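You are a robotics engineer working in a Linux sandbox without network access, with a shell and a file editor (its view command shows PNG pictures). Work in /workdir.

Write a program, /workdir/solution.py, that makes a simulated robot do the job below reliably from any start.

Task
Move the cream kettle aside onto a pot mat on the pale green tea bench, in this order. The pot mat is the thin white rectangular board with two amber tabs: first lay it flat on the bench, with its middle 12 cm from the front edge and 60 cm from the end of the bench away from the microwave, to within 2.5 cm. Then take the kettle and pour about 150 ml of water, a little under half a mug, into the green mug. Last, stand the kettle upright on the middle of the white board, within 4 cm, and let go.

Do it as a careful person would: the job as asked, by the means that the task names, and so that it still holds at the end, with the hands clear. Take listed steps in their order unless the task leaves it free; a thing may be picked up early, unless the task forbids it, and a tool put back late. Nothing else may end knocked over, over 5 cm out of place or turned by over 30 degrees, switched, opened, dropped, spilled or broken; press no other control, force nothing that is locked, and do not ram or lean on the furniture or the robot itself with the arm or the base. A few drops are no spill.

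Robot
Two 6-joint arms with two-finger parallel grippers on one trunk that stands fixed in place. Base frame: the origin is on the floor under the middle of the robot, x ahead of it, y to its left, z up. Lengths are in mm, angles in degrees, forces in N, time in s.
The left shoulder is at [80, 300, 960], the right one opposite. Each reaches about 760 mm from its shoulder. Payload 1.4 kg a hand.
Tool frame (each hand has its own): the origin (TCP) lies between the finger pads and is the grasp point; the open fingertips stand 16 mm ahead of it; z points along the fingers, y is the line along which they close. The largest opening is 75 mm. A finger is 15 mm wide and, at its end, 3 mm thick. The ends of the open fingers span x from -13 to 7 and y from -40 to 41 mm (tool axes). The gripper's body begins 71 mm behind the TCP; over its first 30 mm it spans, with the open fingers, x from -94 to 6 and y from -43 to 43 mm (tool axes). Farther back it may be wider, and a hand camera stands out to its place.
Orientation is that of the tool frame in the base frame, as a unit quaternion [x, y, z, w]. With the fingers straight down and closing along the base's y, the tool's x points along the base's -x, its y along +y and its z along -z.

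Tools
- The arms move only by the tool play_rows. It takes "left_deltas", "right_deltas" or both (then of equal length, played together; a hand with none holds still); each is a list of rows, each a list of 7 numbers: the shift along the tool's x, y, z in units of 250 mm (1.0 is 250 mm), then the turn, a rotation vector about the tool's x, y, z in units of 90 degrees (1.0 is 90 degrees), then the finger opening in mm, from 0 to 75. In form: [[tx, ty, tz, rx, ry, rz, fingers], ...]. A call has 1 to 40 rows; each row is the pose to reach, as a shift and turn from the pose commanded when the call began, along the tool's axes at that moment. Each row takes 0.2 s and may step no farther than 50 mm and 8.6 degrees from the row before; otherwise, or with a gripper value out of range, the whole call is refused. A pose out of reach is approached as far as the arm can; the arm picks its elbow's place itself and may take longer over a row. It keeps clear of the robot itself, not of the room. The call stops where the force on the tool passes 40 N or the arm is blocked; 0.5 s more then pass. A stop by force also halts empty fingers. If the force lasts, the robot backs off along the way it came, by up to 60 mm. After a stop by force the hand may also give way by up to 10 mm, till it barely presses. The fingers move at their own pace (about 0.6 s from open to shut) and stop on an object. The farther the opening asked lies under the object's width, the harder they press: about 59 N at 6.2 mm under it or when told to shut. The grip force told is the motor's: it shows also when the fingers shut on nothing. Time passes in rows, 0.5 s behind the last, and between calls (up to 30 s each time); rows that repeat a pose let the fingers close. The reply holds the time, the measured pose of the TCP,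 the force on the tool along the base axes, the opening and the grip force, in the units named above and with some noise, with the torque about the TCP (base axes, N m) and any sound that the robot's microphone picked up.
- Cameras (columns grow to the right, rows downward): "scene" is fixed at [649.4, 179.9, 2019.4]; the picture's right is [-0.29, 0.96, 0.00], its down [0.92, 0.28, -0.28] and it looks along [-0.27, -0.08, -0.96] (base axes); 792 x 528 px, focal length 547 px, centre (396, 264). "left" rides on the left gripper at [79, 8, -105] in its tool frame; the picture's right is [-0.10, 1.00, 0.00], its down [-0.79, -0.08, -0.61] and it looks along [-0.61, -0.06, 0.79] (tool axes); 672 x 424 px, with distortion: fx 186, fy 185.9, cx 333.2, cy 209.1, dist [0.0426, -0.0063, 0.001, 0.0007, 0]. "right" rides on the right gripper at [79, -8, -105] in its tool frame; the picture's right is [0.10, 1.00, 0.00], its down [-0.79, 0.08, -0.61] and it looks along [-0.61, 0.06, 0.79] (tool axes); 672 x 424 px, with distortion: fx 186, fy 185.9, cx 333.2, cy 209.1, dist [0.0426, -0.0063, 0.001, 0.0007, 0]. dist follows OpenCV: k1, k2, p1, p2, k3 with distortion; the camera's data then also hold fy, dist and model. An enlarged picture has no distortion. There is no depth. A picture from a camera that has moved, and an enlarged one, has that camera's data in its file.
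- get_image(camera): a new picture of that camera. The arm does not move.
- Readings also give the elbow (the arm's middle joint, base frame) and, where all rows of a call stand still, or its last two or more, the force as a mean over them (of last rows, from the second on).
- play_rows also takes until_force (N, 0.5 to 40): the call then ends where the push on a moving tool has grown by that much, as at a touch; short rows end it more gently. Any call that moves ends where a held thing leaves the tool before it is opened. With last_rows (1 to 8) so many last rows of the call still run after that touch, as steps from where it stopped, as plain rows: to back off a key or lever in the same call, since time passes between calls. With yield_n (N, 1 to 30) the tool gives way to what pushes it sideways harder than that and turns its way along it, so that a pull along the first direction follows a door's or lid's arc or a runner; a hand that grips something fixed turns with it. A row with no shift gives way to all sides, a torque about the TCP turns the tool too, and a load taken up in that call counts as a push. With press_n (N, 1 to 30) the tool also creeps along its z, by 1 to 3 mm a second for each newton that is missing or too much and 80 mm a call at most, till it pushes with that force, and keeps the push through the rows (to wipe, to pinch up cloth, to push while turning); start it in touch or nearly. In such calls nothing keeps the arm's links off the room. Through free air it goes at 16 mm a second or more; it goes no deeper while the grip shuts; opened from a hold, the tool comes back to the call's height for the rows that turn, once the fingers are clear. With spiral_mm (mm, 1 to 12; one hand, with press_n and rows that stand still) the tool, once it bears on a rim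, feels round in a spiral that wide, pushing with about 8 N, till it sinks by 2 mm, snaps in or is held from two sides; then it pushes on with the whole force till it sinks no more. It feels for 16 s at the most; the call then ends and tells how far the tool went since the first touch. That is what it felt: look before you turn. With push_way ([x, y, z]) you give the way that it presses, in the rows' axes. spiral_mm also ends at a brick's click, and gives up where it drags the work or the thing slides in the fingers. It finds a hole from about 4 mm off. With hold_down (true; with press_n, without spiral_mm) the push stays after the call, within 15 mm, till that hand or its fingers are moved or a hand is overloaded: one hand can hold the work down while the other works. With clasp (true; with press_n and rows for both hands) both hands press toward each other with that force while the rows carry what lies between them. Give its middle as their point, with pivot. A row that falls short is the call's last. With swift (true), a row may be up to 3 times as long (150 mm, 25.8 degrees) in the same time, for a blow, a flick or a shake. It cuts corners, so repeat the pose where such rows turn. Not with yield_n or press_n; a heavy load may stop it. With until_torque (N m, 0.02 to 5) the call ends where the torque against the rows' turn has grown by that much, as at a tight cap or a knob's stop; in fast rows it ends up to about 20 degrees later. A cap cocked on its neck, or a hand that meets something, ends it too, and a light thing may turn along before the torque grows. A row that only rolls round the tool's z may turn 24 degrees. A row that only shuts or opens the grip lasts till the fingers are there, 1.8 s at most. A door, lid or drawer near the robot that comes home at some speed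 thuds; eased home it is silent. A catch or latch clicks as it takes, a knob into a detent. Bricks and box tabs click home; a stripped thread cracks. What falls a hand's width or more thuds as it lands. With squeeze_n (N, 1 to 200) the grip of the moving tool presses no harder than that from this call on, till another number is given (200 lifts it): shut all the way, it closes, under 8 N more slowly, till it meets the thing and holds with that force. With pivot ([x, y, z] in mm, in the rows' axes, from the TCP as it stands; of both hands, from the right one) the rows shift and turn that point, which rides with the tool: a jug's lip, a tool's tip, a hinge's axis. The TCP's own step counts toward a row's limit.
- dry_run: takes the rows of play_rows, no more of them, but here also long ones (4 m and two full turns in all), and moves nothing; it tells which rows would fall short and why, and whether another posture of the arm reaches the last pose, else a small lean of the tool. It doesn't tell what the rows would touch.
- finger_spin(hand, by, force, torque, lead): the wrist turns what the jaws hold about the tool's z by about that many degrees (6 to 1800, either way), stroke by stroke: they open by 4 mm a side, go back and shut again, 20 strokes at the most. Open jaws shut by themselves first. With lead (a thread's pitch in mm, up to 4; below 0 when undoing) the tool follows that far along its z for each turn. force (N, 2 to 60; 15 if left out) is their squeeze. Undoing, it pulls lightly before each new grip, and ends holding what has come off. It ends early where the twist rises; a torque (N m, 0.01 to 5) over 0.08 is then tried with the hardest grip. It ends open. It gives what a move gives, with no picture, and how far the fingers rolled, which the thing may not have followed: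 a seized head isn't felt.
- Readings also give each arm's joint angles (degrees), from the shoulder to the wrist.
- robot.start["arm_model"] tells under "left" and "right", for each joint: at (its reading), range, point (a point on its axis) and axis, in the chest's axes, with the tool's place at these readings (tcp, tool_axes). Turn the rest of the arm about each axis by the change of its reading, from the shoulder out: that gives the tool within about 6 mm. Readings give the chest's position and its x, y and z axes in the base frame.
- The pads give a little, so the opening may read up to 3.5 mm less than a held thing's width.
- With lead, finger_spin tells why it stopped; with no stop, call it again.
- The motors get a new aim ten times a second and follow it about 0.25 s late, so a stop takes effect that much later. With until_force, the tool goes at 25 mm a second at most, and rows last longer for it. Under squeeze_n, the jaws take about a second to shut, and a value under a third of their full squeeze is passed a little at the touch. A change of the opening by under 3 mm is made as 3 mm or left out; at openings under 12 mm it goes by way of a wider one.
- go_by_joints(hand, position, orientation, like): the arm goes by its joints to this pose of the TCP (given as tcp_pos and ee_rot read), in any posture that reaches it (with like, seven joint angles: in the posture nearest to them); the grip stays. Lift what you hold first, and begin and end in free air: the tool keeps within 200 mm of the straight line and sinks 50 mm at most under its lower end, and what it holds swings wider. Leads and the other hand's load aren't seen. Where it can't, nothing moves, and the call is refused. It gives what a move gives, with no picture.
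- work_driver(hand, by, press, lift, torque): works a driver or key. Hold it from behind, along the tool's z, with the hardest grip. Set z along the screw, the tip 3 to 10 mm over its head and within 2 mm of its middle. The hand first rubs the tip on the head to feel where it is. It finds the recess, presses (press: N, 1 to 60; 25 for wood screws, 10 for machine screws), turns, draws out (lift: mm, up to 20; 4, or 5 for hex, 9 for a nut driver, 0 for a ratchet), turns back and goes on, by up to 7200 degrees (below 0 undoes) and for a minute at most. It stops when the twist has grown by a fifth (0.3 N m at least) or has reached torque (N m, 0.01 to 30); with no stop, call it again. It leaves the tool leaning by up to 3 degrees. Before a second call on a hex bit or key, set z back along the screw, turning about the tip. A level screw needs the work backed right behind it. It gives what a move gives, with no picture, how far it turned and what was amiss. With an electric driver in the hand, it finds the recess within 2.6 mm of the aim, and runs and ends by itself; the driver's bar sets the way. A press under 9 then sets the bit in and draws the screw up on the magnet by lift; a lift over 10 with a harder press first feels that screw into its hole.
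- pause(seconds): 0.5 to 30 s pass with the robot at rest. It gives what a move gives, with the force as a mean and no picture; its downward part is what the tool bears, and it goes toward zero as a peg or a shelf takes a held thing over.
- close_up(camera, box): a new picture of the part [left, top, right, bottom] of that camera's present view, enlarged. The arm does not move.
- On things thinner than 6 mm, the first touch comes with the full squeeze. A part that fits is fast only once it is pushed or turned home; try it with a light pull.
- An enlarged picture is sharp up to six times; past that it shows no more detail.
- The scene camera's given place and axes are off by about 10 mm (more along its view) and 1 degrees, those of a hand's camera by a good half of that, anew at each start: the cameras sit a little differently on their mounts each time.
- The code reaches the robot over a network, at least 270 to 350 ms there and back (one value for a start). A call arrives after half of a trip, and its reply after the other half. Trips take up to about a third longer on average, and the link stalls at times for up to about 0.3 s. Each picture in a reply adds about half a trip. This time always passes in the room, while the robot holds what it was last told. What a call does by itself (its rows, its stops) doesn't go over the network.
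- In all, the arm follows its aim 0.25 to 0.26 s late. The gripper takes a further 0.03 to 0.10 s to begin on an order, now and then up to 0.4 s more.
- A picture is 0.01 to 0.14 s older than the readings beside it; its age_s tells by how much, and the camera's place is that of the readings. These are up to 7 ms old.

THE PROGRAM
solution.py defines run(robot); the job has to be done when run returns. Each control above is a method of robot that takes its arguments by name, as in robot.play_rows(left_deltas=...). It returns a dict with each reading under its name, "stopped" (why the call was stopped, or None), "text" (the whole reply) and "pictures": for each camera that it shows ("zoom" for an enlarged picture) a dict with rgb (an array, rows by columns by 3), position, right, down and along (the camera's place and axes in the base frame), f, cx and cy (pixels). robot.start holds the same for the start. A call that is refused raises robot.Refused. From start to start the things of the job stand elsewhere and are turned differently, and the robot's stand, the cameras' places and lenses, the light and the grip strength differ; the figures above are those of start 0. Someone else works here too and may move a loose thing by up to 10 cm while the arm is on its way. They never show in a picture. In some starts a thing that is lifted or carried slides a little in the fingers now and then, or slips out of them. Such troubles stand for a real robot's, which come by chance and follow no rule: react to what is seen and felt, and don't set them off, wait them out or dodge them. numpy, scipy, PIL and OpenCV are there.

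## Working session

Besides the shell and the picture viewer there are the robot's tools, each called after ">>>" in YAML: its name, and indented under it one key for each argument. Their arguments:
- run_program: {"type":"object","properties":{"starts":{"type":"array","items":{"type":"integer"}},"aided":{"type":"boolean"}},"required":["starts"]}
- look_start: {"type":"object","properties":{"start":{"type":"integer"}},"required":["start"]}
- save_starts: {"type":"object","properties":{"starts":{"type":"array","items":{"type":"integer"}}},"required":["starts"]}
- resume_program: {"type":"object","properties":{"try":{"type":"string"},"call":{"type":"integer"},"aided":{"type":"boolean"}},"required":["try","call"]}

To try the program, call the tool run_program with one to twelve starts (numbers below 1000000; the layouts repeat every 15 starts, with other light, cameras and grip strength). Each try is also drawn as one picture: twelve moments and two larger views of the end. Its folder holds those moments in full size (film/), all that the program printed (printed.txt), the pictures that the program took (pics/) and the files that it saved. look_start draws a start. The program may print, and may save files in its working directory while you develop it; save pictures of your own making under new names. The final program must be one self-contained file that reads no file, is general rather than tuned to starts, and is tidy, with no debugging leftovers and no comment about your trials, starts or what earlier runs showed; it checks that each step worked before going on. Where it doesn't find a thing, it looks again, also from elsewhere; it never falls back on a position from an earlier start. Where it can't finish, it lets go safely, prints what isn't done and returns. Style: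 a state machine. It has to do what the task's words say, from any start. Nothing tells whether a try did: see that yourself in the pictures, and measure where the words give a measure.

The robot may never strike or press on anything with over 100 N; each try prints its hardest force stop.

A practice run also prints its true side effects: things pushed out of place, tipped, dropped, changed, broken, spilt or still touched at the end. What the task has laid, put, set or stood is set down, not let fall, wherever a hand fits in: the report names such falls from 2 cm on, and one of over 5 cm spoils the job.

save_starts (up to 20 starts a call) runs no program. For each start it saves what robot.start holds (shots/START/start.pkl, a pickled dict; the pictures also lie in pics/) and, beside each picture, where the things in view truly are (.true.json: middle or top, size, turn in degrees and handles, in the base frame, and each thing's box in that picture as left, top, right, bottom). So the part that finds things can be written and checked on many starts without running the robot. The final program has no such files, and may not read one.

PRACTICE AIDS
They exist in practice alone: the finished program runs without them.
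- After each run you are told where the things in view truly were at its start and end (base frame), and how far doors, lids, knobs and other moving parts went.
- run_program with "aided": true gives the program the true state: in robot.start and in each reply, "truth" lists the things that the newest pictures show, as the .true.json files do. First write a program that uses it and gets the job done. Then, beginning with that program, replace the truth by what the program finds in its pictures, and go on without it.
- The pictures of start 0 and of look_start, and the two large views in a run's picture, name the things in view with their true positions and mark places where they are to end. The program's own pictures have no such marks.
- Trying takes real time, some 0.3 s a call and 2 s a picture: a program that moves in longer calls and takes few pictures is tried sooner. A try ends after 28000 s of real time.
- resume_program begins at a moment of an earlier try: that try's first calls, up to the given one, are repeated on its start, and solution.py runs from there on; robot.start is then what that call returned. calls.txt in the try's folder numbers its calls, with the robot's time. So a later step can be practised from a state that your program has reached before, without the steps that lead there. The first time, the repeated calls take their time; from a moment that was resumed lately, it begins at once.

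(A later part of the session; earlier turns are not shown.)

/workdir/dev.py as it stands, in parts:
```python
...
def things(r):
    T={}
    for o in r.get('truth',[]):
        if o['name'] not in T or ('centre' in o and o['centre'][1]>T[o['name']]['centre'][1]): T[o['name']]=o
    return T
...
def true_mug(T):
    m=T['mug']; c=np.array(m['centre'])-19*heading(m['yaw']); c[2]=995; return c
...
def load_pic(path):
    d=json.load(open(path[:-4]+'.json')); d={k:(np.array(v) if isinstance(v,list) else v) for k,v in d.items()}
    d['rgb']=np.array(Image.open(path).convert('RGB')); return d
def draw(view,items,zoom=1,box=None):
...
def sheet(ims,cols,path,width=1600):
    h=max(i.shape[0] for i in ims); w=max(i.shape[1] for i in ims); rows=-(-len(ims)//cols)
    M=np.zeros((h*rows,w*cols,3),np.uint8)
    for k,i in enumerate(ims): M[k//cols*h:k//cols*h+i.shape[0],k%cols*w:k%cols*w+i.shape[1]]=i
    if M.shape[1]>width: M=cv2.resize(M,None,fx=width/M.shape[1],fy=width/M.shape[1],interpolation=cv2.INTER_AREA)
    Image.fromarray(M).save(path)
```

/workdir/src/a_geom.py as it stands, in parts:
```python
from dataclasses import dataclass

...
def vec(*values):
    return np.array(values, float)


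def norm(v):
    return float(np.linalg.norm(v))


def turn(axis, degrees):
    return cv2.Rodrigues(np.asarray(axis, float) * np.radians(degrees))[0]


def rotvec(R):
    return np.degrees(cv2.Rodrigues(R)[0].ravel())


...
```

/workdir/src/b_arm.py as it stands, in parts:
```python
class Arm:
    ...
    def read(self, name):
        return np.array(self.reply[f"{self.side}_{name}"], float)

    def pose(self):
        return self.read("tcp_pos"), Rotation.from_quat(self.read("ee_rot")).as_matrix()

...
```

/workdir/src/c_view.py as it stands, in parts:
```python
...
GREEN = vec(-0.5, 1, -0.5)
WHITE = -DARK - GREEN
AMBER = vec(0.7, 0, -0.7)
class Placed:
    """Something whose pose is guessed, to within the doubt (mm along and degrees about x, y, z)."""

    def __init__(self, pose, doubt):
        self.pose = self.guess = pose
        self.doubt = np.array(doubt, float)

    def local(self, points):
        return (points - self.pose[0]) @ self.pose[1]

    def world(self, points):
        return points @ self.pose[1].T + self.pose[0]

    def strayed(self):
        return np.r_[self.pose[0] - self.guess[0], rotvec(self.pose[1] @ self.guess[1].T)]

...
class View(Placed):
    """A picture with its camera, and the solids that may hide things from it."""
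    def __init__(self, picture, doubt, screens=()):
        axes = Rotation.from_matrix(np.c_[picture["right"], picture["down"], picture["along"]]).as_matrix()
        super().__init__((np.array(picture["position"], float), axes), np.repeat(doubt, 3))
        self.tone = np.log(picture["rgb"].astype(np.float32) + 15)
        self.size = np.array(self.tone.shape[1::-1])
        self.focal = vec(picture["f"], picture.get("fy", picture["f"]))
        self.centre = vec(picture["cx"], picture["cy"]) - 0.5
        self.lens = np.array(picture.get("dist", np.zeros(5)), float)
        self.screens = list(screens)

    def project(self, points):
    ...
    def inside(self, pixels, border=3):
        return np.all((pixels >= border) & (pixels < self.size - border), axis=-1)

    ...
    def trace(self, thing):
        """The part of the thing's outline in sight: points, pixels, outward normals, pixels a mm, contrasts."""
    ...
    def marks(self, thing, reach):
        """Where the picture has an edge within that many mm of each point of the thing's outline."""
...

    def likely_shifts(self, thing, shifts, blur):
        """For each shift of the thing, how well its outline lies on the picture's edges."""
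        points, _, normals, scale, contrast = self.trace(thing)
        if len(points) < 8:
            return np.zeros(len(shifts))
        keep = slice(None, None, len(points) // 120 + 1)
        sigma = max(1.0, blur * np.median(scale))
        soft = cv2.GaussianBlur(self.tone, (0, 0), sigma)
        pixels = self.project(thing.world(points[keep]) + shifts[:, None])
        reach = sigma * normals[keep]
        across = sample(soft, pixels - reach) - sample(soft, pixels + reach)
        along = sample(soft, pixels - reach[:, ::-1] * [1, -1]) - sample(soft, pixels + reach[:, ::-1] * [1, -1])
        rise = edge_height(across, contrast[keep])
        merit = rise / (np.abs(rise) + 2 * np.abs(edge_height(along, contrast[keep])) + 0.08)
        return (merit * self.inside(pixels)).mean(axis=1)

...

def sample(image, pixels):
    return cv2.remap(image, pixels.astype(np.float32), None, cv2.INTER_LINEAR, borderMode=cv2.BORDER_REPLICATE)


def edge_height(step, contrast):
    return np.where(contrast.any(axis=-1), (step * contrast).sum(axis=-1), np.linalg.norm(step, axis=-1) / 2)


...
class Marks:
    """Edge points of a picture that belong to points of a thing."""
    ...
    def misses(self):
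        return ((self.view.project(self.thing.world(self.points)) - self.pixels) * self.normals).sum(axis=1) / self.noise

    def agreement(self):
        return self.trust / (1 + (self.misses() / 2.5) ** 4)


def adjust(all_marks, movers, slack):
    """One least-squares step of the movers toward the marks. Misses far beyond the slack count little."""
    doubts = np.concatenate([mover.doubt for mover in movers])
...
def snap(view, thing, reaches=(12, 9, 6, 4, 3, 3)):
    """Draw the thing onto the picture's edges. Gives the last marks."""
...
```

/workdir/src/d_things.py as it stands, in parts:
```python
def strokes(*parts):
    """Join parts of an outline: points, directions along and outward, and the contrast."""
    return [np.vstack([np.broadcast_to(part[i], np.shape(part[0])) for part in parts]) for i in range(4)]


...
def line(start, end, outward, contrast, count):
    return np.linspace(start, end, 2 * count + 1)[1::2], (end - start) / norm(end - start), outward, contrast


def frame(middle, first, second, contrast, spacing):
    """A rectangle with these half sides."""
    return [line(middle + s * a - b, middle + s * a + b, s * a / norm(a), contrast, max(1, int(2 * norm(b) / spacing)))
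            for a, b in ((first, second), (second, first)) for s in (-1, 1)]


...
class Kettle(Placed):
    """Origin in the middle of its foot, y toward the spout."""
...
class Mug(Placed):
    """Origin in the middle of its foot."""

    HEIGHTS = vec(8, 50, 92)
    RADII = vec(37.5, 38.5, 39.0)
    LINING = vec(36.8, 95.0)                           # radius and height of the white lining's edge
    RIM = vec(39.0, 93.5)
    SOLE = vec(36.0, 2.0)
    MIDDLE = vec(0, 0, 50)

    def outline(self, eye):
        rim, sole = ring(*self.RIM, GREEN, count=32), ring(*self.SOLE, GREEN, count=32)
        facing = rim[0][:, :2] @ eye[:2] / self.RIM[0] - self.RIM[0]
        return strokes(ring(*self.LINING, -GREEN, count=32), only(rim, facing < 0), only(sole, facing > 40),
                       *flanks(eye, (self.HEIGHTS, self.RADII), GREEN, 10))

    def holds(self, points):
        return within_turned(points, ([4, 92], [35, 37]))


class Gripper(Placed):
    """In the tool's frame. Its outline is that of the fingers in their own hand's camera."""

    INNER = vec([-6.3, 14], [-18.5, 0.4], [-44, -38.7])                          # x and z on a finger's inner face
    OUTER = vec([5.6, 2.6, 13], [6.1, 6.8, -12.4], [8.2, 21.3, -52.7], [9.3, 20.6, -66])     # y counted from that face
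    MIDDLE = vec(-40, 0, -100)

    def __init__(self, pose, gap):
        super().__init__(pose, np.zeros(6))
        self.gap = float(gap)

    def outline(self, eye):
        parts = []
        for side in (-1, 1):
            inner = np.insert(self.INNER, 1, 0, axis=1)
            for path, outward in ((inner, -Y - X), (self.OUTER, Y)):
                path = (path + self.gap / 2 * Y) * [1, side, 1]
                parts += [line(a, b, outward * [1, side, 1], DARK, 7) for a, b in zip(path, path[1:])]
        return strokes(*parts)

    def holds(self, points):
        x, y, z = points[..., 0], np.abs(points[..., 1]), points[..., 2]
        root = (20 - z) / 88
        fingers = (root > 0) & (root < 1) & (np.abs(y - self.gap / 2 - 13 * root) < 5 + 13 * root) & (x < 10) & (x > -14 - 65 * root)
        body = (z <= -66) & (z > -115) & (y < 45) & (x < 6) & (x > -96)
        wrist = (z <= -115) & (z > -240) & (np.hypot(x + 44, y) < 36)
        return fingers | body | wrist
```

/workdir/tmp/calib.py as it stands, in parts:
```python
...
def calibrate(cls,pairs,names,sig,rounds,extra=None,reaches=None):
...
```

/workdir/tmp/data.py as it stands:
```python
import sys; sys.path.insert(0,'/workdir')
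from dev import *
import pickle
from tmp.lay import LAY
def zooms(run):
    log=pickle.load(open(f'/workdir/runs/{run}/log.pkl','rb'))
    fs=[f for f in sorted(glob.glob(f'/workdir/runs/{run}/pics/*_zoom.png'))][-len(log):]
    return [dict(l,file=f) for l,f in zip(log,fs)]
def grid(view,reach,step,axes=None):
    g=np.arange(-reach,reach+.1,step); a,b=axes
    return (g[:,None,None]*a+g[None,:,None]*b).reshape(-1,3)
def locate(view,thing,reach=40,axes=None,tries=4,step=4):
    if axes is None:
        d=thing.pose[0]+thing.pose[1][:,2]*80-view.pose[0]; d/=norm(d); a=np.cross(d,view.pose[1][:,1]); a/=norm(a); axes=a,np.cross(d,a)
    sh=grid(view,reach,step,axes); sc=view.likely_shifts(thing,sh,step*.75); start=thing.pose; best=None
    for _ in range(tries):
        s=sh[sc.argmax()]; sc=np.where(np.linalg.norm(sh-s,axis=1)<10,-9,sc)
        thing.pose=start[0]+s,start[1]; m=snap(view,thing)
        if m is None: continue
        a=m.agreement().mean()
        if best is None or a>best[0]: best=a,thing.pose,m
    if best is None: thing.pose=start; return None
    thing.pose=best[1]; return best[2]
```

```bash
cd /workdir && cat > tmp/t8.py <<'EOF'
from data import *
for i in range(15):
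    T=LAY[i]; by=T['tea bench'][0]['top'][1]
    print(i,[(k,(np.array(o['centre'])-[0,by,0]).tolist(),o.get('size')) for k,v in T.items() if k in('toaster','toaster browning dial','toaster cancel button') for o in v])
log=pickle.load(open('/workdir/runs/026_start42/log.pkl','rb'))
print([o for o in log['pics']['survey']['truth'] if 'toaster' in o['name']])
ims=[cv2.resize(log['pics'][k]['pic']['rgb'],(672,424)) for k in ('survey','kettle','far','near','close','mug')]
sheet(ims,3,'/workdir/tmp/m.png',2016)
for k in ('far','near','close'): print(log['pics'][k]['left'][0][0])
EOF
cd tmp; python3 t8.py; cat ../runs/026_start42/calls.txt | cut -c1-200
```

```text
0 [('toaster browning dial', [513.0, -330.0, 938.0], None), ('toaster cancel button', [516.0, -270.0, 938.0], None)]
1 [('toaster cancel button', [543.0, -240.0, 938.0], None), ('toaster browning dial', [540.0, -300.0, 938.0], None)]
2 []
3 [('toaster browning dial', [540.0, -271.0, 938.0], None)]
4 [('toaster browning dial', [540.0, -356.0, 938.0], None), ('toaster cancel button', [543.0, -296.0, 938.0], None)]
5 []
6 [('toaster browning dial', [515.0, -330.0, 938.0], None), ('toaster cancel button', [518.0, -270.0, 938.0], None)]
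7 [('toaster cancel button', [543.0, -240.0, 938.0], None)]
8 []
9 [('toaster browning dial', [540.0, -276.0, 938.0], None)]
10 []
11 [('toaster browning dial', [540.0, -270.0, 938.0], None)]
12 [('toaster browning dial', [540.0, -268.0, 938.0], None)]
13 [('toaster browning dial', [587.0, -330.0, 938.0], None)]
14 []
[{'name': 'toaster browning dial', 'centre': [540.0, -168.0, 938.0], 'handles': [[539.0, -168.0, 938.0]], 'moves': 'turns', 'axis': [1.0, 0.0, 0.0], 'pivot': [545.0, -168.0, 938.0], 'now': 100.0, 'shut_open': [0.0, 250.0]}, {'name': 'toaster cancel button', 'centre': [543.0, -108.0, 938.0], 'handles': [[541.0, -108.0, 938.0]], 'moves': 'slides', 'axis': [1.0, 0.0, 0.0], 'now': -0.0, 'shut_open': [0.0, 2.0]}, {'name': 'toaster lever', 'centre': [649.0, -138.0, 1026.0], 'handles': [[530.0, -138.0, 1063.0]], 'moves': 'slides', 'axis': [0.0, 0.0, -1.0], 'now': -0.0, 'shut_open': [0.0, 76.0]}, {'name': 'toaster', 'centre': [680.0, -138.0, 995.0], 'size': [170.0, 270.0, 190.0], 'yaw': -90.0, 'tilt': 0, 'foot_top_z': [900.0, 1090.0]}]
[ 506.4   19.5 1059.6]
[ 597.     0.8 1037.3]
[ 647.2    2.2 1042.3]
1 0.4 s close_up
2 8.8 s play_rows
3 9.1 s get_image
4 9.7 s get_image
5 15.2 s play_rows
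6 15.5 s get_image
7 16.0 s close_up
8 17.8 s play_rows
9 18.1 s get_image
10 20.0 s play_rows
11 20.4 s get_image
```

View /workdir/tmp/m.png

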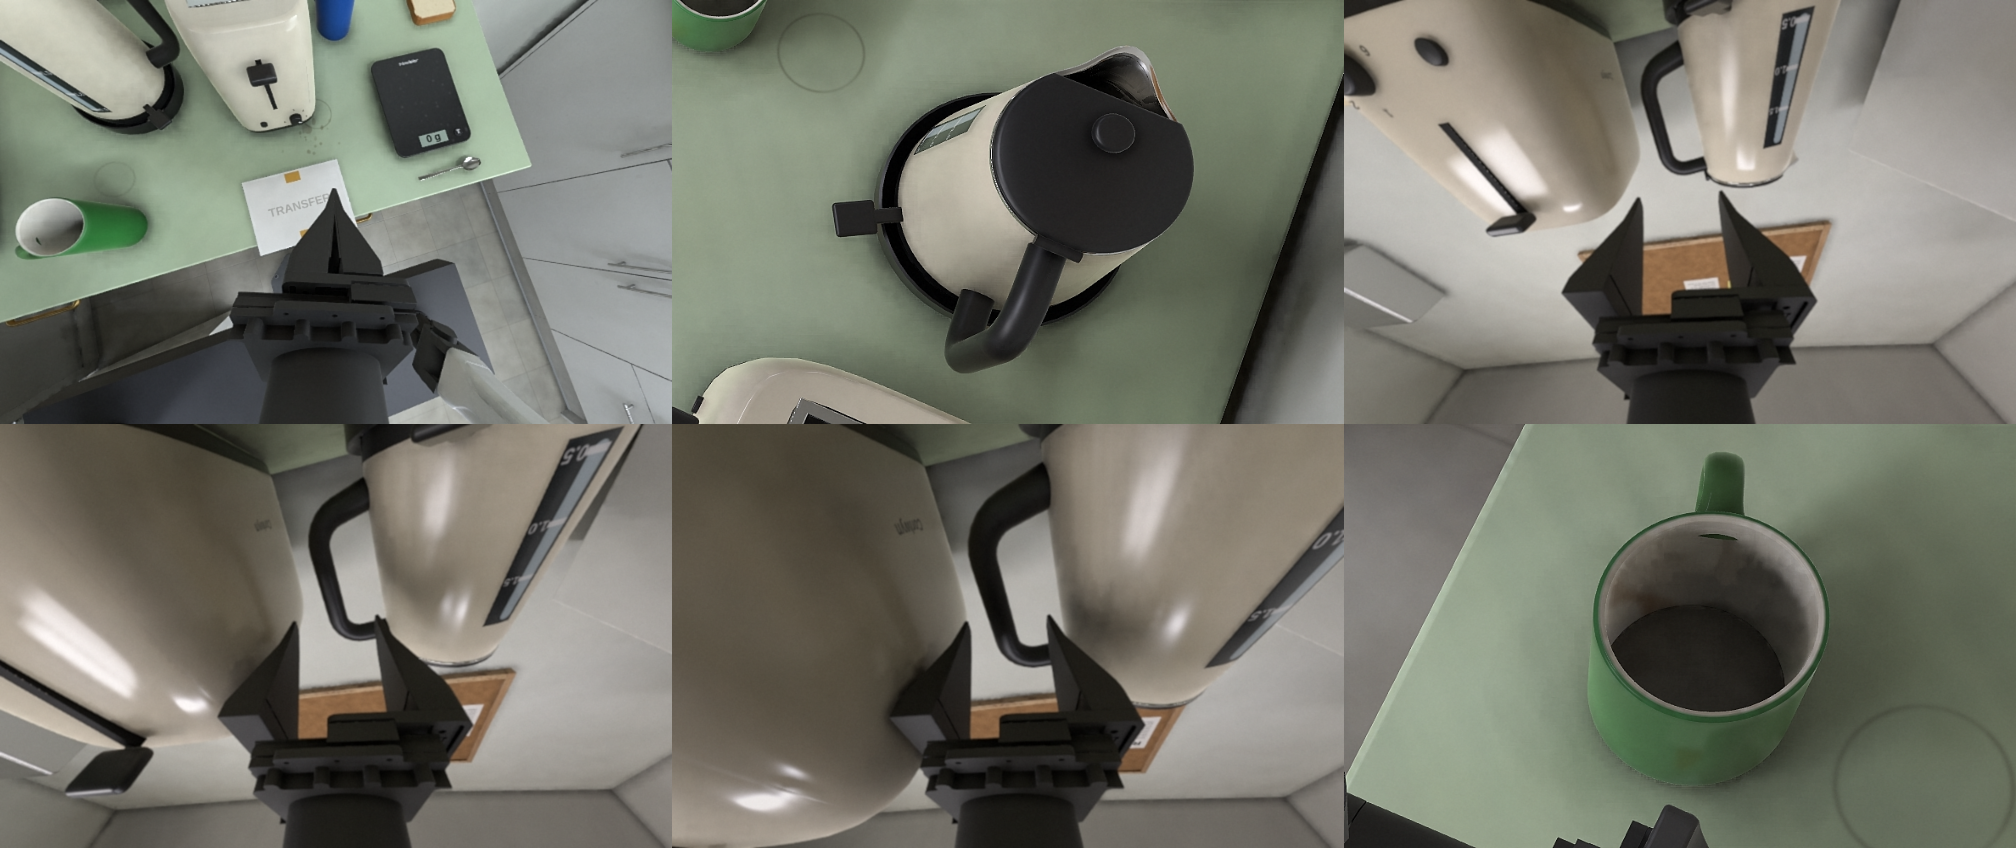

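```bash
cd /workdir && cat >> tmp/data.py <<'EOF'
STARTS=[30,31,32,33,34,35,36,37,38,40,42,44]
def log26(s): return pickle.load(open(f'/workdir/runs/026_start{s}/log.pkl','rb'))
def view26(log,tag):
    e=log['pics'][tag]; G={n:Gripper(*e[n]) for n in ('left','right')}
    own='left' if tag in('far','near','close','start_left') else 'right' if tag in('survey','start_right') else None
    v=View(e['pic'],(10,1))
    if own:
        v.doubt=vec(5,5,5,.6,.6,.6)
        for reach in (8,6,4,3,3):
            m=v.marks(G[own],reach)
            for _ in range(2): adjust([m],[v],reach)
        v.mount=v.strayed(); v.magree=m.agreement().mean(); v.guess=v.pose; v.doubt=vec(6,6,6,3,3,3)
    v.screens=list(G.values()); return v
def truth26(log):
    T=things({'truth':log['truth']}); return np.array(T['kettle']['handles'][0])+[0,125,-113],true_mug(T)-[0,0,95],np.array(T['place mat blank']['centre']),T['tea bench']['top'][1]
EOF
cat > tmp/t9.py <<'EOF'
from calib import *
pairs=[]; mp=[]; tags=[]
for s in STARTS:
    log=log26(s); K0,mug,_,_=truth26(log)
    for tag in ('kettle','far','near','close'):
        v=view26(log,tag); K=Kettle((K0,np.eye(3)),[15,15,15,1,1,1] if tag=='kettle' else [15,15,15,2.5,2.5,2.5]); m=locate(v,K,40,tries=3); pairs.append((v,K)); tags.append((s,tag))
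    v=view26(log,'mug'); M=Mug((mug,np.eye(3)),[25,25,15,1,1,0]); m=locate(v,M,50,(X,Y),tries=3); mp.append((v,M))
    v=view26(log,'survey'); M=Mug((mug,np.eye(3)),[25,25,25,3,3,0]); m=locate(v,M,60,(X,Y),tries=3)
    if m is not None and m.agreement().mean()>.5: mp.append((v,M))
for run in ('019_start1','019_start2','019_start13'):
    for z in zooms(run):
        if z['tag']=='ready':
            v=View(load_pic(z['file']),(10,1),[Gripper(z['tool'],22)]); K=Kettle(z['k'],[15,15,15,1.5,1.5,1.5]); locate(v,K,40,tries=6); pairs.append((v,K)); tags.append((run,z['cam']))
        if z['tag']=='look84':
            v=View(load_pic(z['file']),(10,1)); M=Mug((z['mug']-[0,0,95],np.eye(3)),[25,25,25,3,3,0]); locate(v,M,40,(X,Y)); mp.append((v,M))
def extra():
    H=Kettle.HANDLE; y=np.interp(113,H[3:5,1],H[3:5,0])
    return np.array([(y+125)/.5,(Kettle.FOOT[0]-78)/.1,(Kettle.FOOT[3]-0)/.3,(Kettle.LID[3]-196)/.5])
calibrate(Kettle,pairs,['RADII','FOOT','LID','HANDLE','TUBE','GAUGE','SPOUT'],{'GAUGE':[3,8,3,8,2,8],'HANDLE':2.5},16,extra,[7]*5+[5]*5+[3])
for t,(v,K) in zip(tags,pairs): print(t[1][0],K.strayed(),v.marks(K,3).agreement().mean().round(2),end='\n' if t[1] in('close','scene') else ' ')
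calibrate(Mug,mp,['RADII','LINING','RIM','SOLE'],{},12,lambda:np.array([(Mug.RIM[0]-39)/.05,(Mug.LINING[1]-95)/.1,(Mug.SOLE[1]-2)/.7]),[4]*5+[2.5])
for v,M in mp: print(M.strayed()[:5],v.marks(M,2.5).agreement().mean().round(2),end=' ')
ims=[]
for v,M in mp[:8]:
    c=v.project(M.world(M.MIDDLE[None]))[0]; h=70*v.focal[0]/M.local(v.pose[0]).dot(M.local(v.pose[0]))**.5*1.3
    im=draw(v,[v.marks(M,2.5)],200/h,[*(c-h),*(c+h)]); ims.append(im[:400,:400])
sheet(ims,4,'/workdir/tmp/m.png',1600)
EOF
cd tmp; time python3 t9.py
```

```text
agreement 0.832
RADII [79.3, 69.26, 58.87]
FOOT [78.24, 15.01, 77.81, 0.39]
LID [58.22, 197.67, 58.47, 194.97]
HANDLE [[-75.85, 34.54], [-109.88, 44.17], [-120.8, 52.68], [-127.2, 67.24], [-121.56, 157.66], [-113.5, 171.93], [-98.44, 179.78], [-65.98, 177.2]]
TUBE [10.8]
GAUGE [77.29, 33.72, 65.76, 143.79, 12.2, 168.23]
SPOUT [21.43, 54.94, 194.82, 6.1, 74.54, 193.5]
k [  2.4 -19.6  12.4   0.2  -0.1  -0.1] 0.79 f [  4.6 -11.4   5.8  -3.   -0.7  -1.6] 0.83 n [ 7.  -4.8  5.1 -2.5 -1.1 -1.9] 0.84 c [ 5.6 -3.8  5.9 -2.6 -1.2 -1.1] 0.87
k [ -2.4 -13.   -1.    0.3   0.1  -0.6] 0.83 f [ 8.9  4.   1.5  3.3  0.9 -1.8] 0.79 n [10.3  9.   4.7  3.7  0.4 -1.4] 0.84 c [11.1  9.1  5.3  3.4  0.3 -1.5] 0.84
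k [ -8.5 -29.3   6.6  -1.    0.3  -0.1] 0.86 f [ 0.2  6.6 17.2  3.  -1.  -0.2] 0.85 n [ 7.8  7.2 16.5  3.  -1.2 -5.3] 0.78 c [-0.3  6.9 15.9  3.1 -0.7 -1. ] 0.93
k [-0.1 -5.9 14.3  0.  -0.  -0.2] 0.84 f [  3.4  13.  -14.2   3.    2.7   1.6] 0.88 n [  5.1   9.9 -10.1   2.6   2.7   2. ] 0.89 c [ 8.2  6.6 -8.5  2.3  2.4  0. ] 0.86
k [-23.6   6.6  -8.8   0.6   1.   -0.3] 0.77 f [-2.2 -7.5  3.3 -2.9 -0.4  0.4] 0.88 n [ 0.5 -4.8  2.6 -2.9 -0.5 -0.6] 0.9 c [-0.4 -5.2  3.1 -2.7 -0.8  0.4] 0.89
k [-20.    0.6  12.1   0.3   1.   -0.8] 0.79 f [ 10.2   3.  -11.    1.9   2.1  -1.3] 0.84 n [11.2  5.6 -7.1  1.8  2.2 -0.7] 0.85 c [12.7  6.2 -5.2  1.6  1.9 -1.3] 0.85
k [-9.1  5.7 14.2  0.5  0.3 -0.4] 0.84 f [-2.2 -3.5  6.1 -1.8 -0.5  0.5] 0.9 n [10.7 -2.2  6.9 -1.6 -1.1 -7. ] 0.75 c [ 0.1 -1.9  6.9 -1.5 -1.4  0.1] 0.89
k [ 3.9  4.2 17.8 -0.1 -0.6  0.8] 0.8 f [-0.1  9.6 -0.2  2.6  1.1  1. ] 0.86 n [ 9.8  6.9  1.5  2.2  1.2 -6. ] 0.72 c [0.9 5.2 4.2 2.4 0.7 0.9] 0.86
k [ 2.6 -7.1 24.1 -0.3 -0.  -0.4] 0.72 f [  8.8 -15.8  -4.6  -4.1   0.9  -2.6] 0.82 n [11.8 -7.4 -3.8 -3.5  0.3 -2.2] 0.82 c [11.7 -5.1 -3.4 -3.7  0.2 -2. ] 0.85
k [-10.9 -34.6  -1.9  -0.9  -0.2  -0.4] 0.76 f [  4.2 -11.4   6.   -2.3  -0.4  -1.6] 0.84 n [ 5.5 -4.3  4.9 -1.9 -0.7 -1.1] 0.85 c [ 6.4 -2.8  4.9 -1.9 -1.  -1.4] 0.87
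k [  9.7 -11.5  32.7  -0.2  -0.9  -0.2] 0.8 f [  2.8 -22.1  -4.4  -8.4  -0.4  -0.4] 0.84 n [  3.7 -16.4  -6.6  -8.1  -0.7   0.2] 0.87 c [  6.2 -17.2  -5.1  -8.   -1.1  -1.4] 0.84
k [-7.1  1.9 -7.1  0.6 -0.2  0.4] 0.79 f [ 4.7 -7.2  2.5 -1.8 -0.4 -1. ] 0.85 n [ 6.9 -1.7  1.6 -1.4 -0.7 -1.9] 0.88 c [ 6.2 -1.6  3.  -1.5 -0.7 -0.9] 0.87
r [-12.8   7.4  19.7   1.7   2.5  -0.9] 0.76 s [ 17.4  -1.1 -16.8   1.3  -0.9  -0.6] 0.84
r [-1.6 22.4  8.5  1.9 -2.6 -1.6] 0.61 s [-11.9  24.2  20.2   0.2   1.3   0.1] 0.9
r [-12.1  -4.1  10.1  -0.5   5.2  -2. ] 0.73 s [ 1.7  4.4  0.2  0.9 -1.1 -0.4] 0.92
agreement 0.745
RADII [37.35, 37.77, 39.17]
LINING [37.98, 95.01]
RIM [39.03, 94.76]
SOLE [36.53, 1.86]
[  4.6 -20.5  11.3  -0.2   0.1] 0.79 [  0.4 -13.2   6.2   0.1   0.1] 0.77 [ -6.6 -29.7   9.8  -0.9   0.7] 0.77 [17.6 32.5 28.4  0.7 -0.9] 0.93 [ 2.4 -6.2 11.4 -0.3  0.3] 0.78 [-20.1   4.7  -2.    0.    0.9] 0.76 [15.8 12.9 21.5  2.3 -3.7] 0.63 [-16.6   2.   14.9  -0.    0.9] 0.79 [31.9 22.5 16.4 -0.5 -1.9] 0.89 [-9.2  4.  19.5  0.3  0.3] 0.74 [13.2 24.2 22.3  1.8 -0.4] 0.88 [ 5.1 -3.4 15.6 -0.3 -0.5] 0.74 [21.5 -2.7 -8.7  0.8 -0.5] 0.69 [-54.1 -57.7   0.7  -0.2   0.1] 0.26 [ 7.3  9.6  9.9  2.1 -2.3] 0.61 [ -7.1 -33.8  -4.4  -0.5  -0.6] 0.79 [18.9 20.7  2.3  1.8  1.3] 0.9 [ 10.3 -12.2  29.5  -0.7  -0.5] 0.77 [ 8.6 28.4 33.5  5.8 -2.8] 0.65 [-6.7 -4.5 -5.   0.1  0.1] 0.77 [ 23.7   6.6 -23.7  -2.5  -0.5] 0.65 [-14.2   6.5  24.9   1.7   2.4] 0.7 [ 19.5  -5.2 -11.2  -0.3  -0.3] 0.84 [ 5.4 16.6 37.2  3.  -0.8] 0.77 [-12.8  30.6  25.1   1.2   0.9] 0.64 [-19.5 -11.8  -7.6  -0.4   4.5] 0.79 [-4.2  1.4  7.4  0.1  0.4] 0.78 Traceback (most recent call last):
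  File "/workdir/tmp/t9.py", line 26, in <module>
    im=draw(v,[v.marks(M,2.5)],200/h,[*(c-h),*(c+h)]); ims.append(im[:400,:400])
  File "/workdir/dev.py", line 43, in draw
    im=np.ascontiguousarray(cv2.resize(im,None,fx=zoom,fy=zoom,interpolation=cv2.INTER_CUBIC))
                            ~~~~~~~~~~^^^^^^^^^^^^^^^^^^^^^^^^^^^^^^^^^^^^^^^^^^^^^^^^^^^^^^^
cv2.error: OpenCV(4.12.0) /io/opencv/modules/imgproc/src/resize.cpp:4208: error: (-215:Assertion failed) !ssize.empty() in function 'resize'


real	1m9.064s
user	2m4.508s
sys	0m0.686s
```

View /workdir/tmp/m.png

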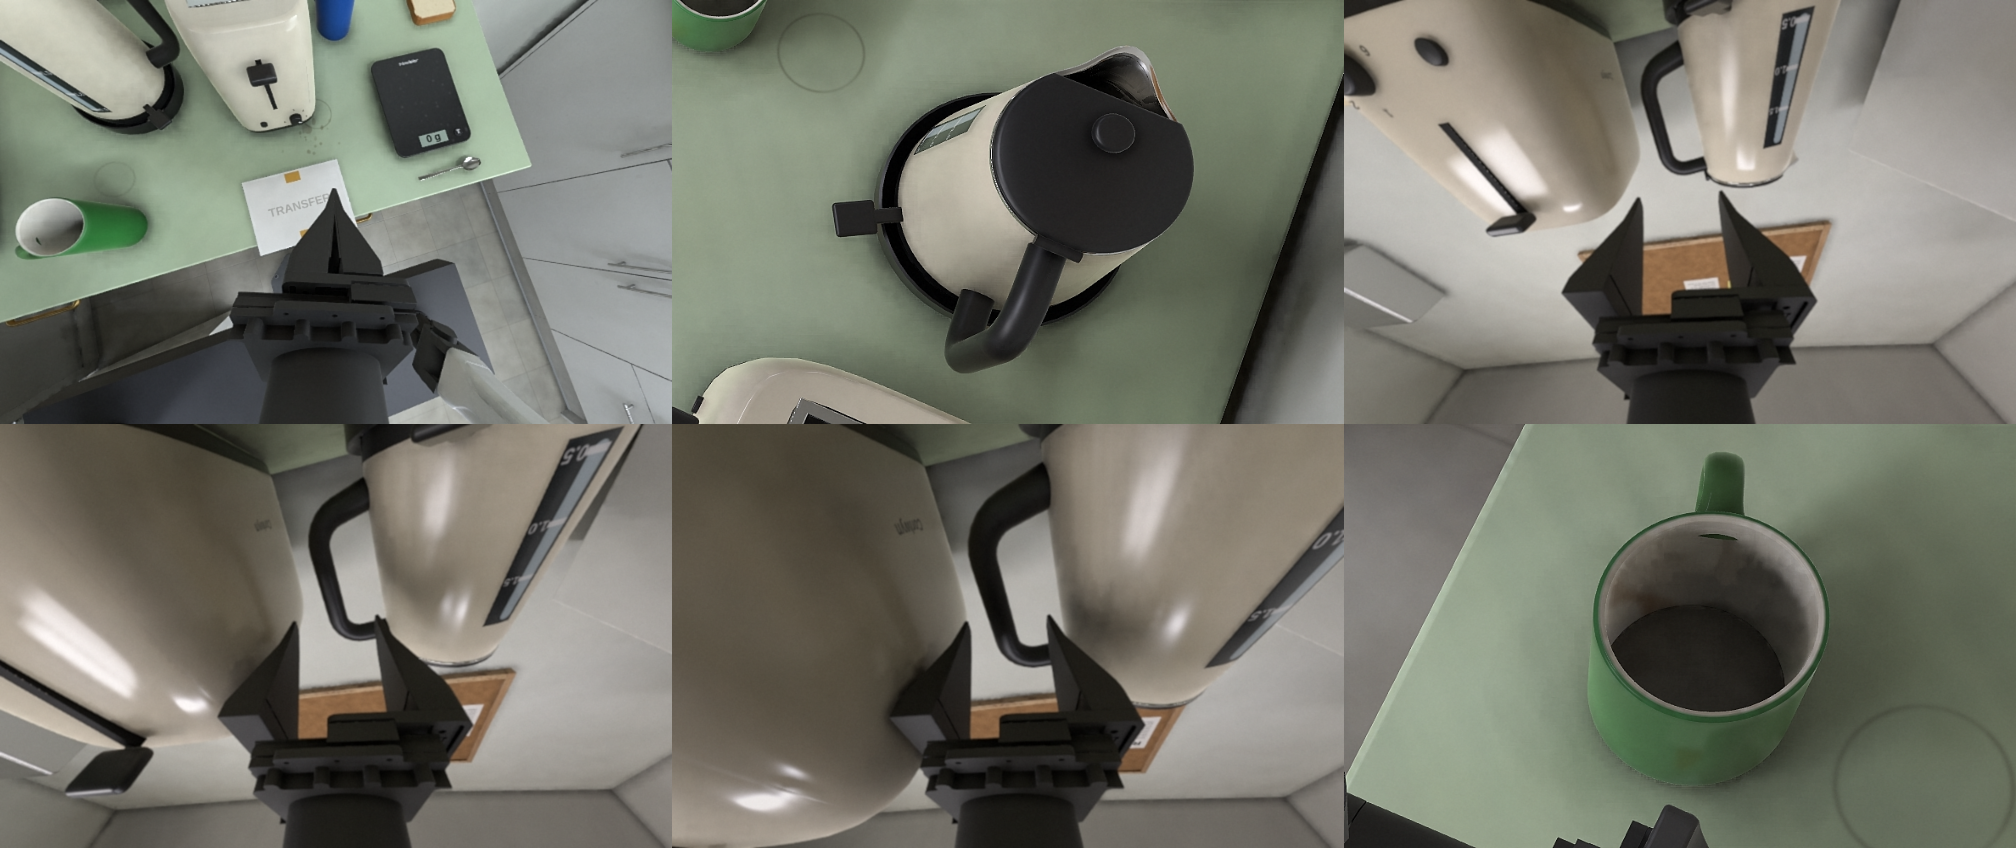

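```bash
cd /workdir && python3 - <<'EOF'
import re
s=open('src/d_things.py').read()
s=re.sub(r"    RADII = vec\(78.0, 69.0, 59.0\).*?    LIP =",'''    RADII = vec(79.3, 69.3, 58.9)
    FOOT = vec(78.2, 15.0, 77.8, 0.4)                  # radius and height of its upper and its lower edge
    LID = vec(58.2, 197.7, 58.5, 195.0)                # the same for the lid
    HANDLE = vec([-76, 34.5], [-110, 44.2], [-120.8, 52.7], [-127.2, 67.2], [-121.6, 157.7], [-113.5, 172], [-98.4, 179.8], [-66, 177.2])
    TUBE = vec(10.8)
    GAUGE = vec(77.3, 33.7, 65.8, 143.8, 12.2, 168.2)  # radius and height of its ends, half its width, bearing
    SPOUT = vec(21.4, 55.0, 194.8, 6.1, 74.5, 193.5)
    LIP =''',s,flags=re.S)
s=s.replace("vec(37.5, 38.5, 39.0)","vec(37.3, 38.0, 39.0)").replace("vec(36.8, 95.0)  ","vec(37.6, 95.0)  ").replace("vec(39.0, 93.5)","vec(39.0, 94.0)").replace("vec(36.0, 2.0)","vec(36.5, 1.9)")
s=s.replace("class Gripper(Placed):",'''class Mat(Placed):
    """Origin in the middle of its underside, y along its length."""

    HALF = vec(75.0, 100.0)
    TAB = vec(60.0, 11.0, 14.0)                        # where the tabs' middles are, and their half sides
    THICK = 4.0
    MIDDLE = vec(0, 0, 2)

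    def outline(self, eye):
        top = self.THICK * Z
        tabs = [part for s in (-1, 1) for part in frame(top + s * self.TAB[0] * X, self.TAB[1] * X, self.TAB[2] * Y, AMBER, 5)]
        return strokes(*frame(top, self.HALF[0] * X, self.HALF[1] * Y, WHITE, 8), *tabs)


class Bench(Placed):
    """Origin at the corner of its top between the front edge and the end away from the microwave."""

    SLAB = vec(30.0)

    def outline(self, eye):
        below = -self.SLAB * Z * (eye[0] < 0)
        return strokes(line(below, below + 1000 * Y, -X, GREEN, 80), line(0 * X, 520 * X, -Y, GREEN, 60))


class Gripper(Placed):''')
open('src/d_things.py','w').write(s)
s=open('src/c_view.py').read()
s=s.replace('''        self.doubt = np.array(doubt, float)
''','''        self.doubt = np.array(doubt, float)

    def holds(self, points):
        return np.zeros(points.shape[:-1], bool)
''').replace('''    def __init__(self, pose, doubt):
        self.pose = self.guess''','''    MIDDLE = np.zeros(3)

    def __init__(self, pose, doubt):
        self.pose = self.guess''')
open('src/c_view.py','w').write(s)
EOF
cat > tmp/t10.py <<'EOF'
from calib import *
ims=[]
for s,tag in ((30,'survey'),(32,'survey'),(33,'survey_scene'),(38,'survey_scene')):
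    log=log26(s); K0,mug,mat,by=truth26(log); v=view26(log,tag)
    M=Mat((mat-[0,0,2],np.eye(3)),[25,25,20,3,3,3]); m=locate(v,M,60,(X,Y)); print(M.strayed(),m.agreement().mean())
    c=v.project(M.world(M.MIDDLE[None]))[0]; h=80
    ims.append(draw(v,[m],4,[*(c-h),*(c+h)])[:640,:640])
sheet(ims,4,'/workdir/tmp/m.png',2000)
EOF
cd tmp; python3 t10.py
```

```text
[12.9 30.4  2.9  4.4 -3.3 -2.4] 0.9289964464447904
[ 7.2 16.5  9.   3.  -2.7 -1. ] 0.913153739940454
[-2.8 -2.8  0.8 -0.5 -0.2 -0.2] 0.9087042981338952
[ 2.1 -7.1 11.4 -0.1  0.  -0.3] 0.9418288042149411
```

View /workdir/tmp/m.png

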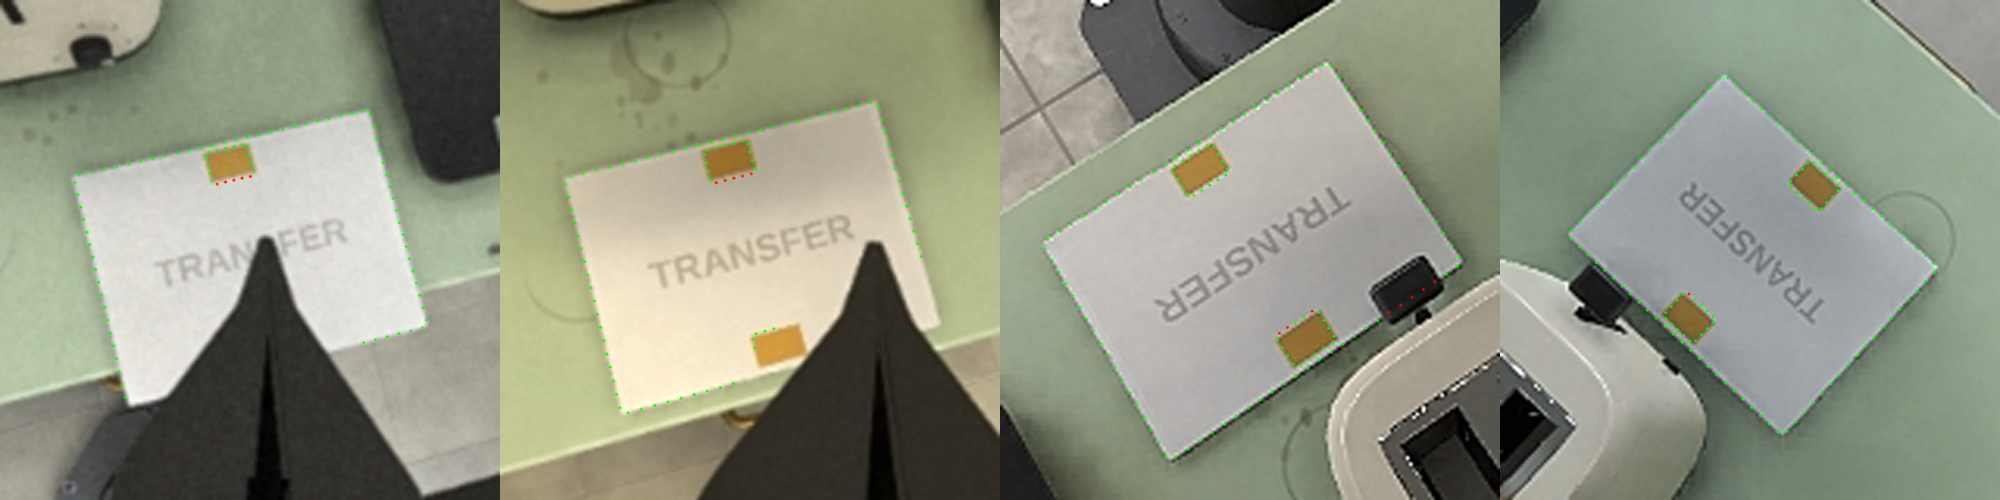

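```bash
cd /workdir && python3 - <<'EOF'
s=open('src/c_view.py').read()
old=s[s.index("    def likely_shifts("):s.index("def sample(")]
new='''    def softened(self, sigma):
        if sigma not in self.soft:
            self.soft[sigma] = cv2.GaussianBlur(self.tone, (0, 0), sigma)
        return self.soft[sigma]

    def likely_shifts(self, thing, shifts, blur):
        """For each shift of the thing, how well its outline lies on the picture's edges."""
        points, _, normals, scale, contrast = self.trace(thing)
        if len(points) < 8:
            return np.zeros(len(shifts))
        keep = slice(None, None, len(points) // 90 + 1)
        sigma = max(1.0, np.round(2 * blur * np.median(scale)) / 2)
        soft, reach = self.softened(sigma), sigma * normals[keep]
        pixels = self.project(thing.world(points[keep]) + shifts[:, None])
        across = sample(soft, pixels - reach) - sample(soft, pixels + reach)
        along = sample(soft, pixels - reach[:, ::-1] * [1, -1]) - sample(soft, pixels + reach[:, ::-1] * [1, -1])
        rise = edge_height(across, contrast[keep])
        merit = rise / (np.abs(rise) + 2 * np.abs(edge_height(along, contrast[keep])) + 0.08)
        return (merit * self.inside(pixels)).mean(axis=1) * len(points) / (len(points) + 20)


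'''
s=s.replace(old,new).replace("        self.screens = list(screens)\n","        self.screens, self.soft = list(screens), {}\n")
s=s.replace('''        return self.trust / (1 + (self.misses() / 2.5) ** 4)
''','''        return self.trust / (1 + (self.misses() / 2.5) ** 4)

    def quality(self):
        return self.agreement().sum() / (len(self.points) + 10)
''')
s+='''

def lattice(spread, step):
    """Offsets that fill the spread along x, y and z, at most a step apart."""
    counts = np.ceil(np.maximum(spread, 0) / step).astype(int)
    return np.stack(np.meshgrid(*[step * np.arange(-n, n + 1.0) for n in counts]), -1).reshape(-1, 3)


def find(view, thing, spread, turns=(0,), step=5, tries=5):
    """Seek a copy of the thing within that spread and those turns of its pose. Gives its marks, or None."""
    thing, (place, axes) = copy(thing), thing.pose
    near, leads = lattice(np.minimum(spread, 40), step), []
    for cell in lattice(np.subtract(spread, 40), 80):
        for degrees in turns:
            thing.pose = place + cell, turn(Z, degrees) @ axes
            leads.append(np.c_[place + cell + near, np.full(len(near), degrees), view.likely_shifts(thing, near, 0.7 * step)])
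    leads, found = np.vstack(leads), []
    for _ in range(tries):
        lead = leads[leads[:, 4].argmax()].copy()
        leads[np.linalg.norm(leads[:, :4] - lead[:4], axis=1) < 2.2 * step, 4] = -1
        thing = copy(thing)
        thing.pose = thing.guess = lead[:3], turn(Z, lead[3]) @ axes
        found.append(snap(view, thing))
    best = max(filter(None, found), key=Marks.quality, default=None)
    return best if best and best.quality() > thing.LEAST_QUALITY else None


def fuse(sightings):
    """Move things and cameras till all the sightings, pairs of a thing and marks of it, agree. Gives new marks."""
    all_marks = [replace(marks, thing=thing, trust=marks.agreement()) for thing, marks in sightings if marks]
    movers = list({id(mover): mover for marks in all_marks for mover in (marks.thing, marks.view)}.values())
    for slack in (1e3, 1e3, 1e3, 10):
        adjust(all_marks, movers, slack)
    all_marks = [marks.view.marks(marks.thing, 3) or marks for marks in all_marks]
    for slack in (3, 3):
        adjust(all_marks, movers, slack)
    return all_marks
'''
s=s.replace("    MIDDLE = np.zeros(3)\n","    MIDDLE = np.zeros(3)\n    LEAST_QUALITY = 0.5\n")
open('src/c_view.py','w').write(s)
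s=open('src/a_geom.py').read()
s=s.replace("from dataclasses import dataclass","from copy import copy\nfrom dataclasses import dataclass, replace")
open('src/a_geom.py','w').write(s)
s=open('src/d_things.py').read()
s=s.replace("TAB = vec(60.0, 11.0, 14.0)","TAB = vec(61.5, 10.0, 14.5)")
open('src/d_things.py','w').write(s)
EOF
cat > tmp/t11.py <<'EOF'
from calib import *
import time
from multiprocessing import Pool
cv2.setNumThreads(1)
I=np.eye(3)
def q(m): return '--' if m is None else f'{m.quality():.2f}/{len(m.points)}'
def one(s):
    log=log26(s); K0,mug,mat,by=truth26(log); r=view26(log,'survey'); sc=view26(log,'survey_scene'); sc.doubt=vec(10,10,14,1,1,1); t=time.time()
    g=Mat((vec(480,-120,900),I),[20,20,15,3,3,5])
    ms=[find(v,g,(200,360,0),range(-90,90,10),step=6) for v in (sc,r)]; t1=time.time()-t
    M=Mat(next(filter(None,ms)).thing.pose,[60,60,0,0,0,10]); M.pose=M.guess=vec(*M.pose[0][:2],900),turn(Z,rotvec(M.pose[1])[2])
    f=fuse([(M,m) for m in ms])
    b=find(r,Bench((vec(350,-600,900),I),[20,20,3,1,1,3]),(120,280,0),range(-4,5),step=6)
    B=Bench(b.thing.pose,[60,60,0,0,0,10]); B.pose=B.guess=vec(*B.pose[0][:2],900),turn(Z,rotvec(B.pose[1])[2])
    f=fuse([(M,m) for m in f]+[(B,b)]); e1=B.local(M.pose[0])-(mat-[330,by-750,902])
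    f=fuse([(m.thing,m) for m in f]+[(B,snap(sc,copy(B),(8,5,3)))]); e2=B.local(M.pose[0])-(mat-[330,by-750,902]); t2=time.time()-t
    u=find(sc,Mug((vec(480,280,900),I),[20,20,8,1,1,0]),(200,280,0)); t3=time.time()-t
    k=find(sc,Kettle((vec(640,160,916),I),[20,20,8,1,1,5]),(200,280,0),range(-40,41,10),step=6); t4=time.time()-t
    return f'{s} mat {q(ms[0])} {q(ms[1])} bench {q(b)} fused {[q(m) for m in f]} rel {e1[:2]} {e2[:2]} abs {(M.pose[0]-mat)[:2]} r {r.strayed()}\n    mug {q(u)} {u and u.thing.pose[0]-mug} kettle {q(k)} {k and k.thing.pose[0]-K0} {k and rotvec(k.thing.pose[1])} t {t1:.1f} {t2:.1f} {t3:.1f} {t4:.1f}'
if __name__=='__main__':
    print(os.cpu_count())
    for l in Pool(4).map(one,STARTS): print(l)
EOF
cd tmp; time OMP_NUM_THREADS=1 OPENBLAS_NUM_THREADS=1 python3 t11.py
```

```text
2multiprocessing.pool.RemoteTraceback: 
"""
Traceback (most recent call last):
  File "/workdir/tmp/t11.py", line 14, in one
    B=Bench(b.thing.pose,[60,60,0,0,0,10]); B.pose=B.guess=vec(*B.pose[0][:2],900),turn(Z,rotvec(B.pose[1])[2])
            ^^^^^^^
AttributeError: 'NoneType' object has no attribute 'thing'
"""

The above exception was the direct cause of the following exception:

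Traceback (most recent call last):
  File "/workdir/tmp/t11.py", line 22, in <module>
    for l in Pool(4).map(one,STARTS): print(l)
             ~~~~~~~~~~~^^^^^^^^^^^^
AttributeError: 'NoneType' object has no attribute 'thing'

real	0m51.470s
user	1m39.553s
sys	0m0.649s
```

```bash
cd /workdir && cat > tmp/t12.py <<'EOF'
from calib import *
I=np.eye(3); ims=[]
Placed.LEAST_QUALITY=0
for s in STARTS[:3]:
    log=log26(s); K0,mug,mat,by=truth26(log); r=view26(log,'survey'); sc=view26(log,'survey_scene'); sc.doubt=vec(10,10,14,1,1,1)
    g=Mat((mat-[0,0,2],I),[20,20,15,3,3,5]); ms=[find(v,g,(40,40,0),step=6) for v in (sc,r)]
    M=Mat((mat-[0,0,2],I),[60,60,0,0,0,10]); f=fuse([(M,m) for m in ms]); print(r.strayed(),sc.strayed(),M.strayed())
    b=find(r,Bench((vec(350,-600,900),I),[20,20,3,1,1,3]),(120,280,0),range(-4,5),step=6); print(b.quality(),b.thing.pose[0],by-750,b.thing.strayed())
    ims+=[draw(r,[b,f[1]],1.4)]
c=r.project(b.thing.pose[0][None])[0]; ims.append(draw(r,[],7,[*(c-[90,60]),*(c+[40,25])]))
sheet(ims,2,'/workdir/tmp/m.png',2000)
EOF
cd tmp; time OMP_NUM_THREADS=1 OPENBLAS_NUM_THREADS=1 python3 t12.py
```

```text
[ 0.4 -1.7 -1.5 -4.7  3.   1.9] [-0.8  4.6 -0.1  0.5  0.3 -0.4] [-5.8  0.2  0.   0.   0.  -0.5]
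0.2737585508888844 [ 321.4 -540.   900.2] -550.0 [27.4 -8.   0.2  0.1 -1.6  2.3]
[ 0.4 -0.1 -1.4 -3.4  2.5  1.2] [-1.2  0.5  8.7  0.1 -0.2 -0.1] [-1.1 -7.7  0.   0.   0.  -0.9]
0.30000149324853015 [ 316.2 -504.9  899.9] -500.0 [-27.8   3.1  -0.1  -0.   -0.3  -2. ]
[ 0.5 -1.4 -2.7 -3.6  2.   0.7] [-1.2  4.1  4.3  0.8 -0.1 -0. ] [-4.7 -6.6  0.   0.   0.  -0.1]
0.31382528701048007 [ 324.7 -556.6  899.9] -550.0 [-25.3   5.4  -0.1   0.   -0.4  -1.7]
real	0m5.012s
user	0m4.680s
sys	0m0.126s
```

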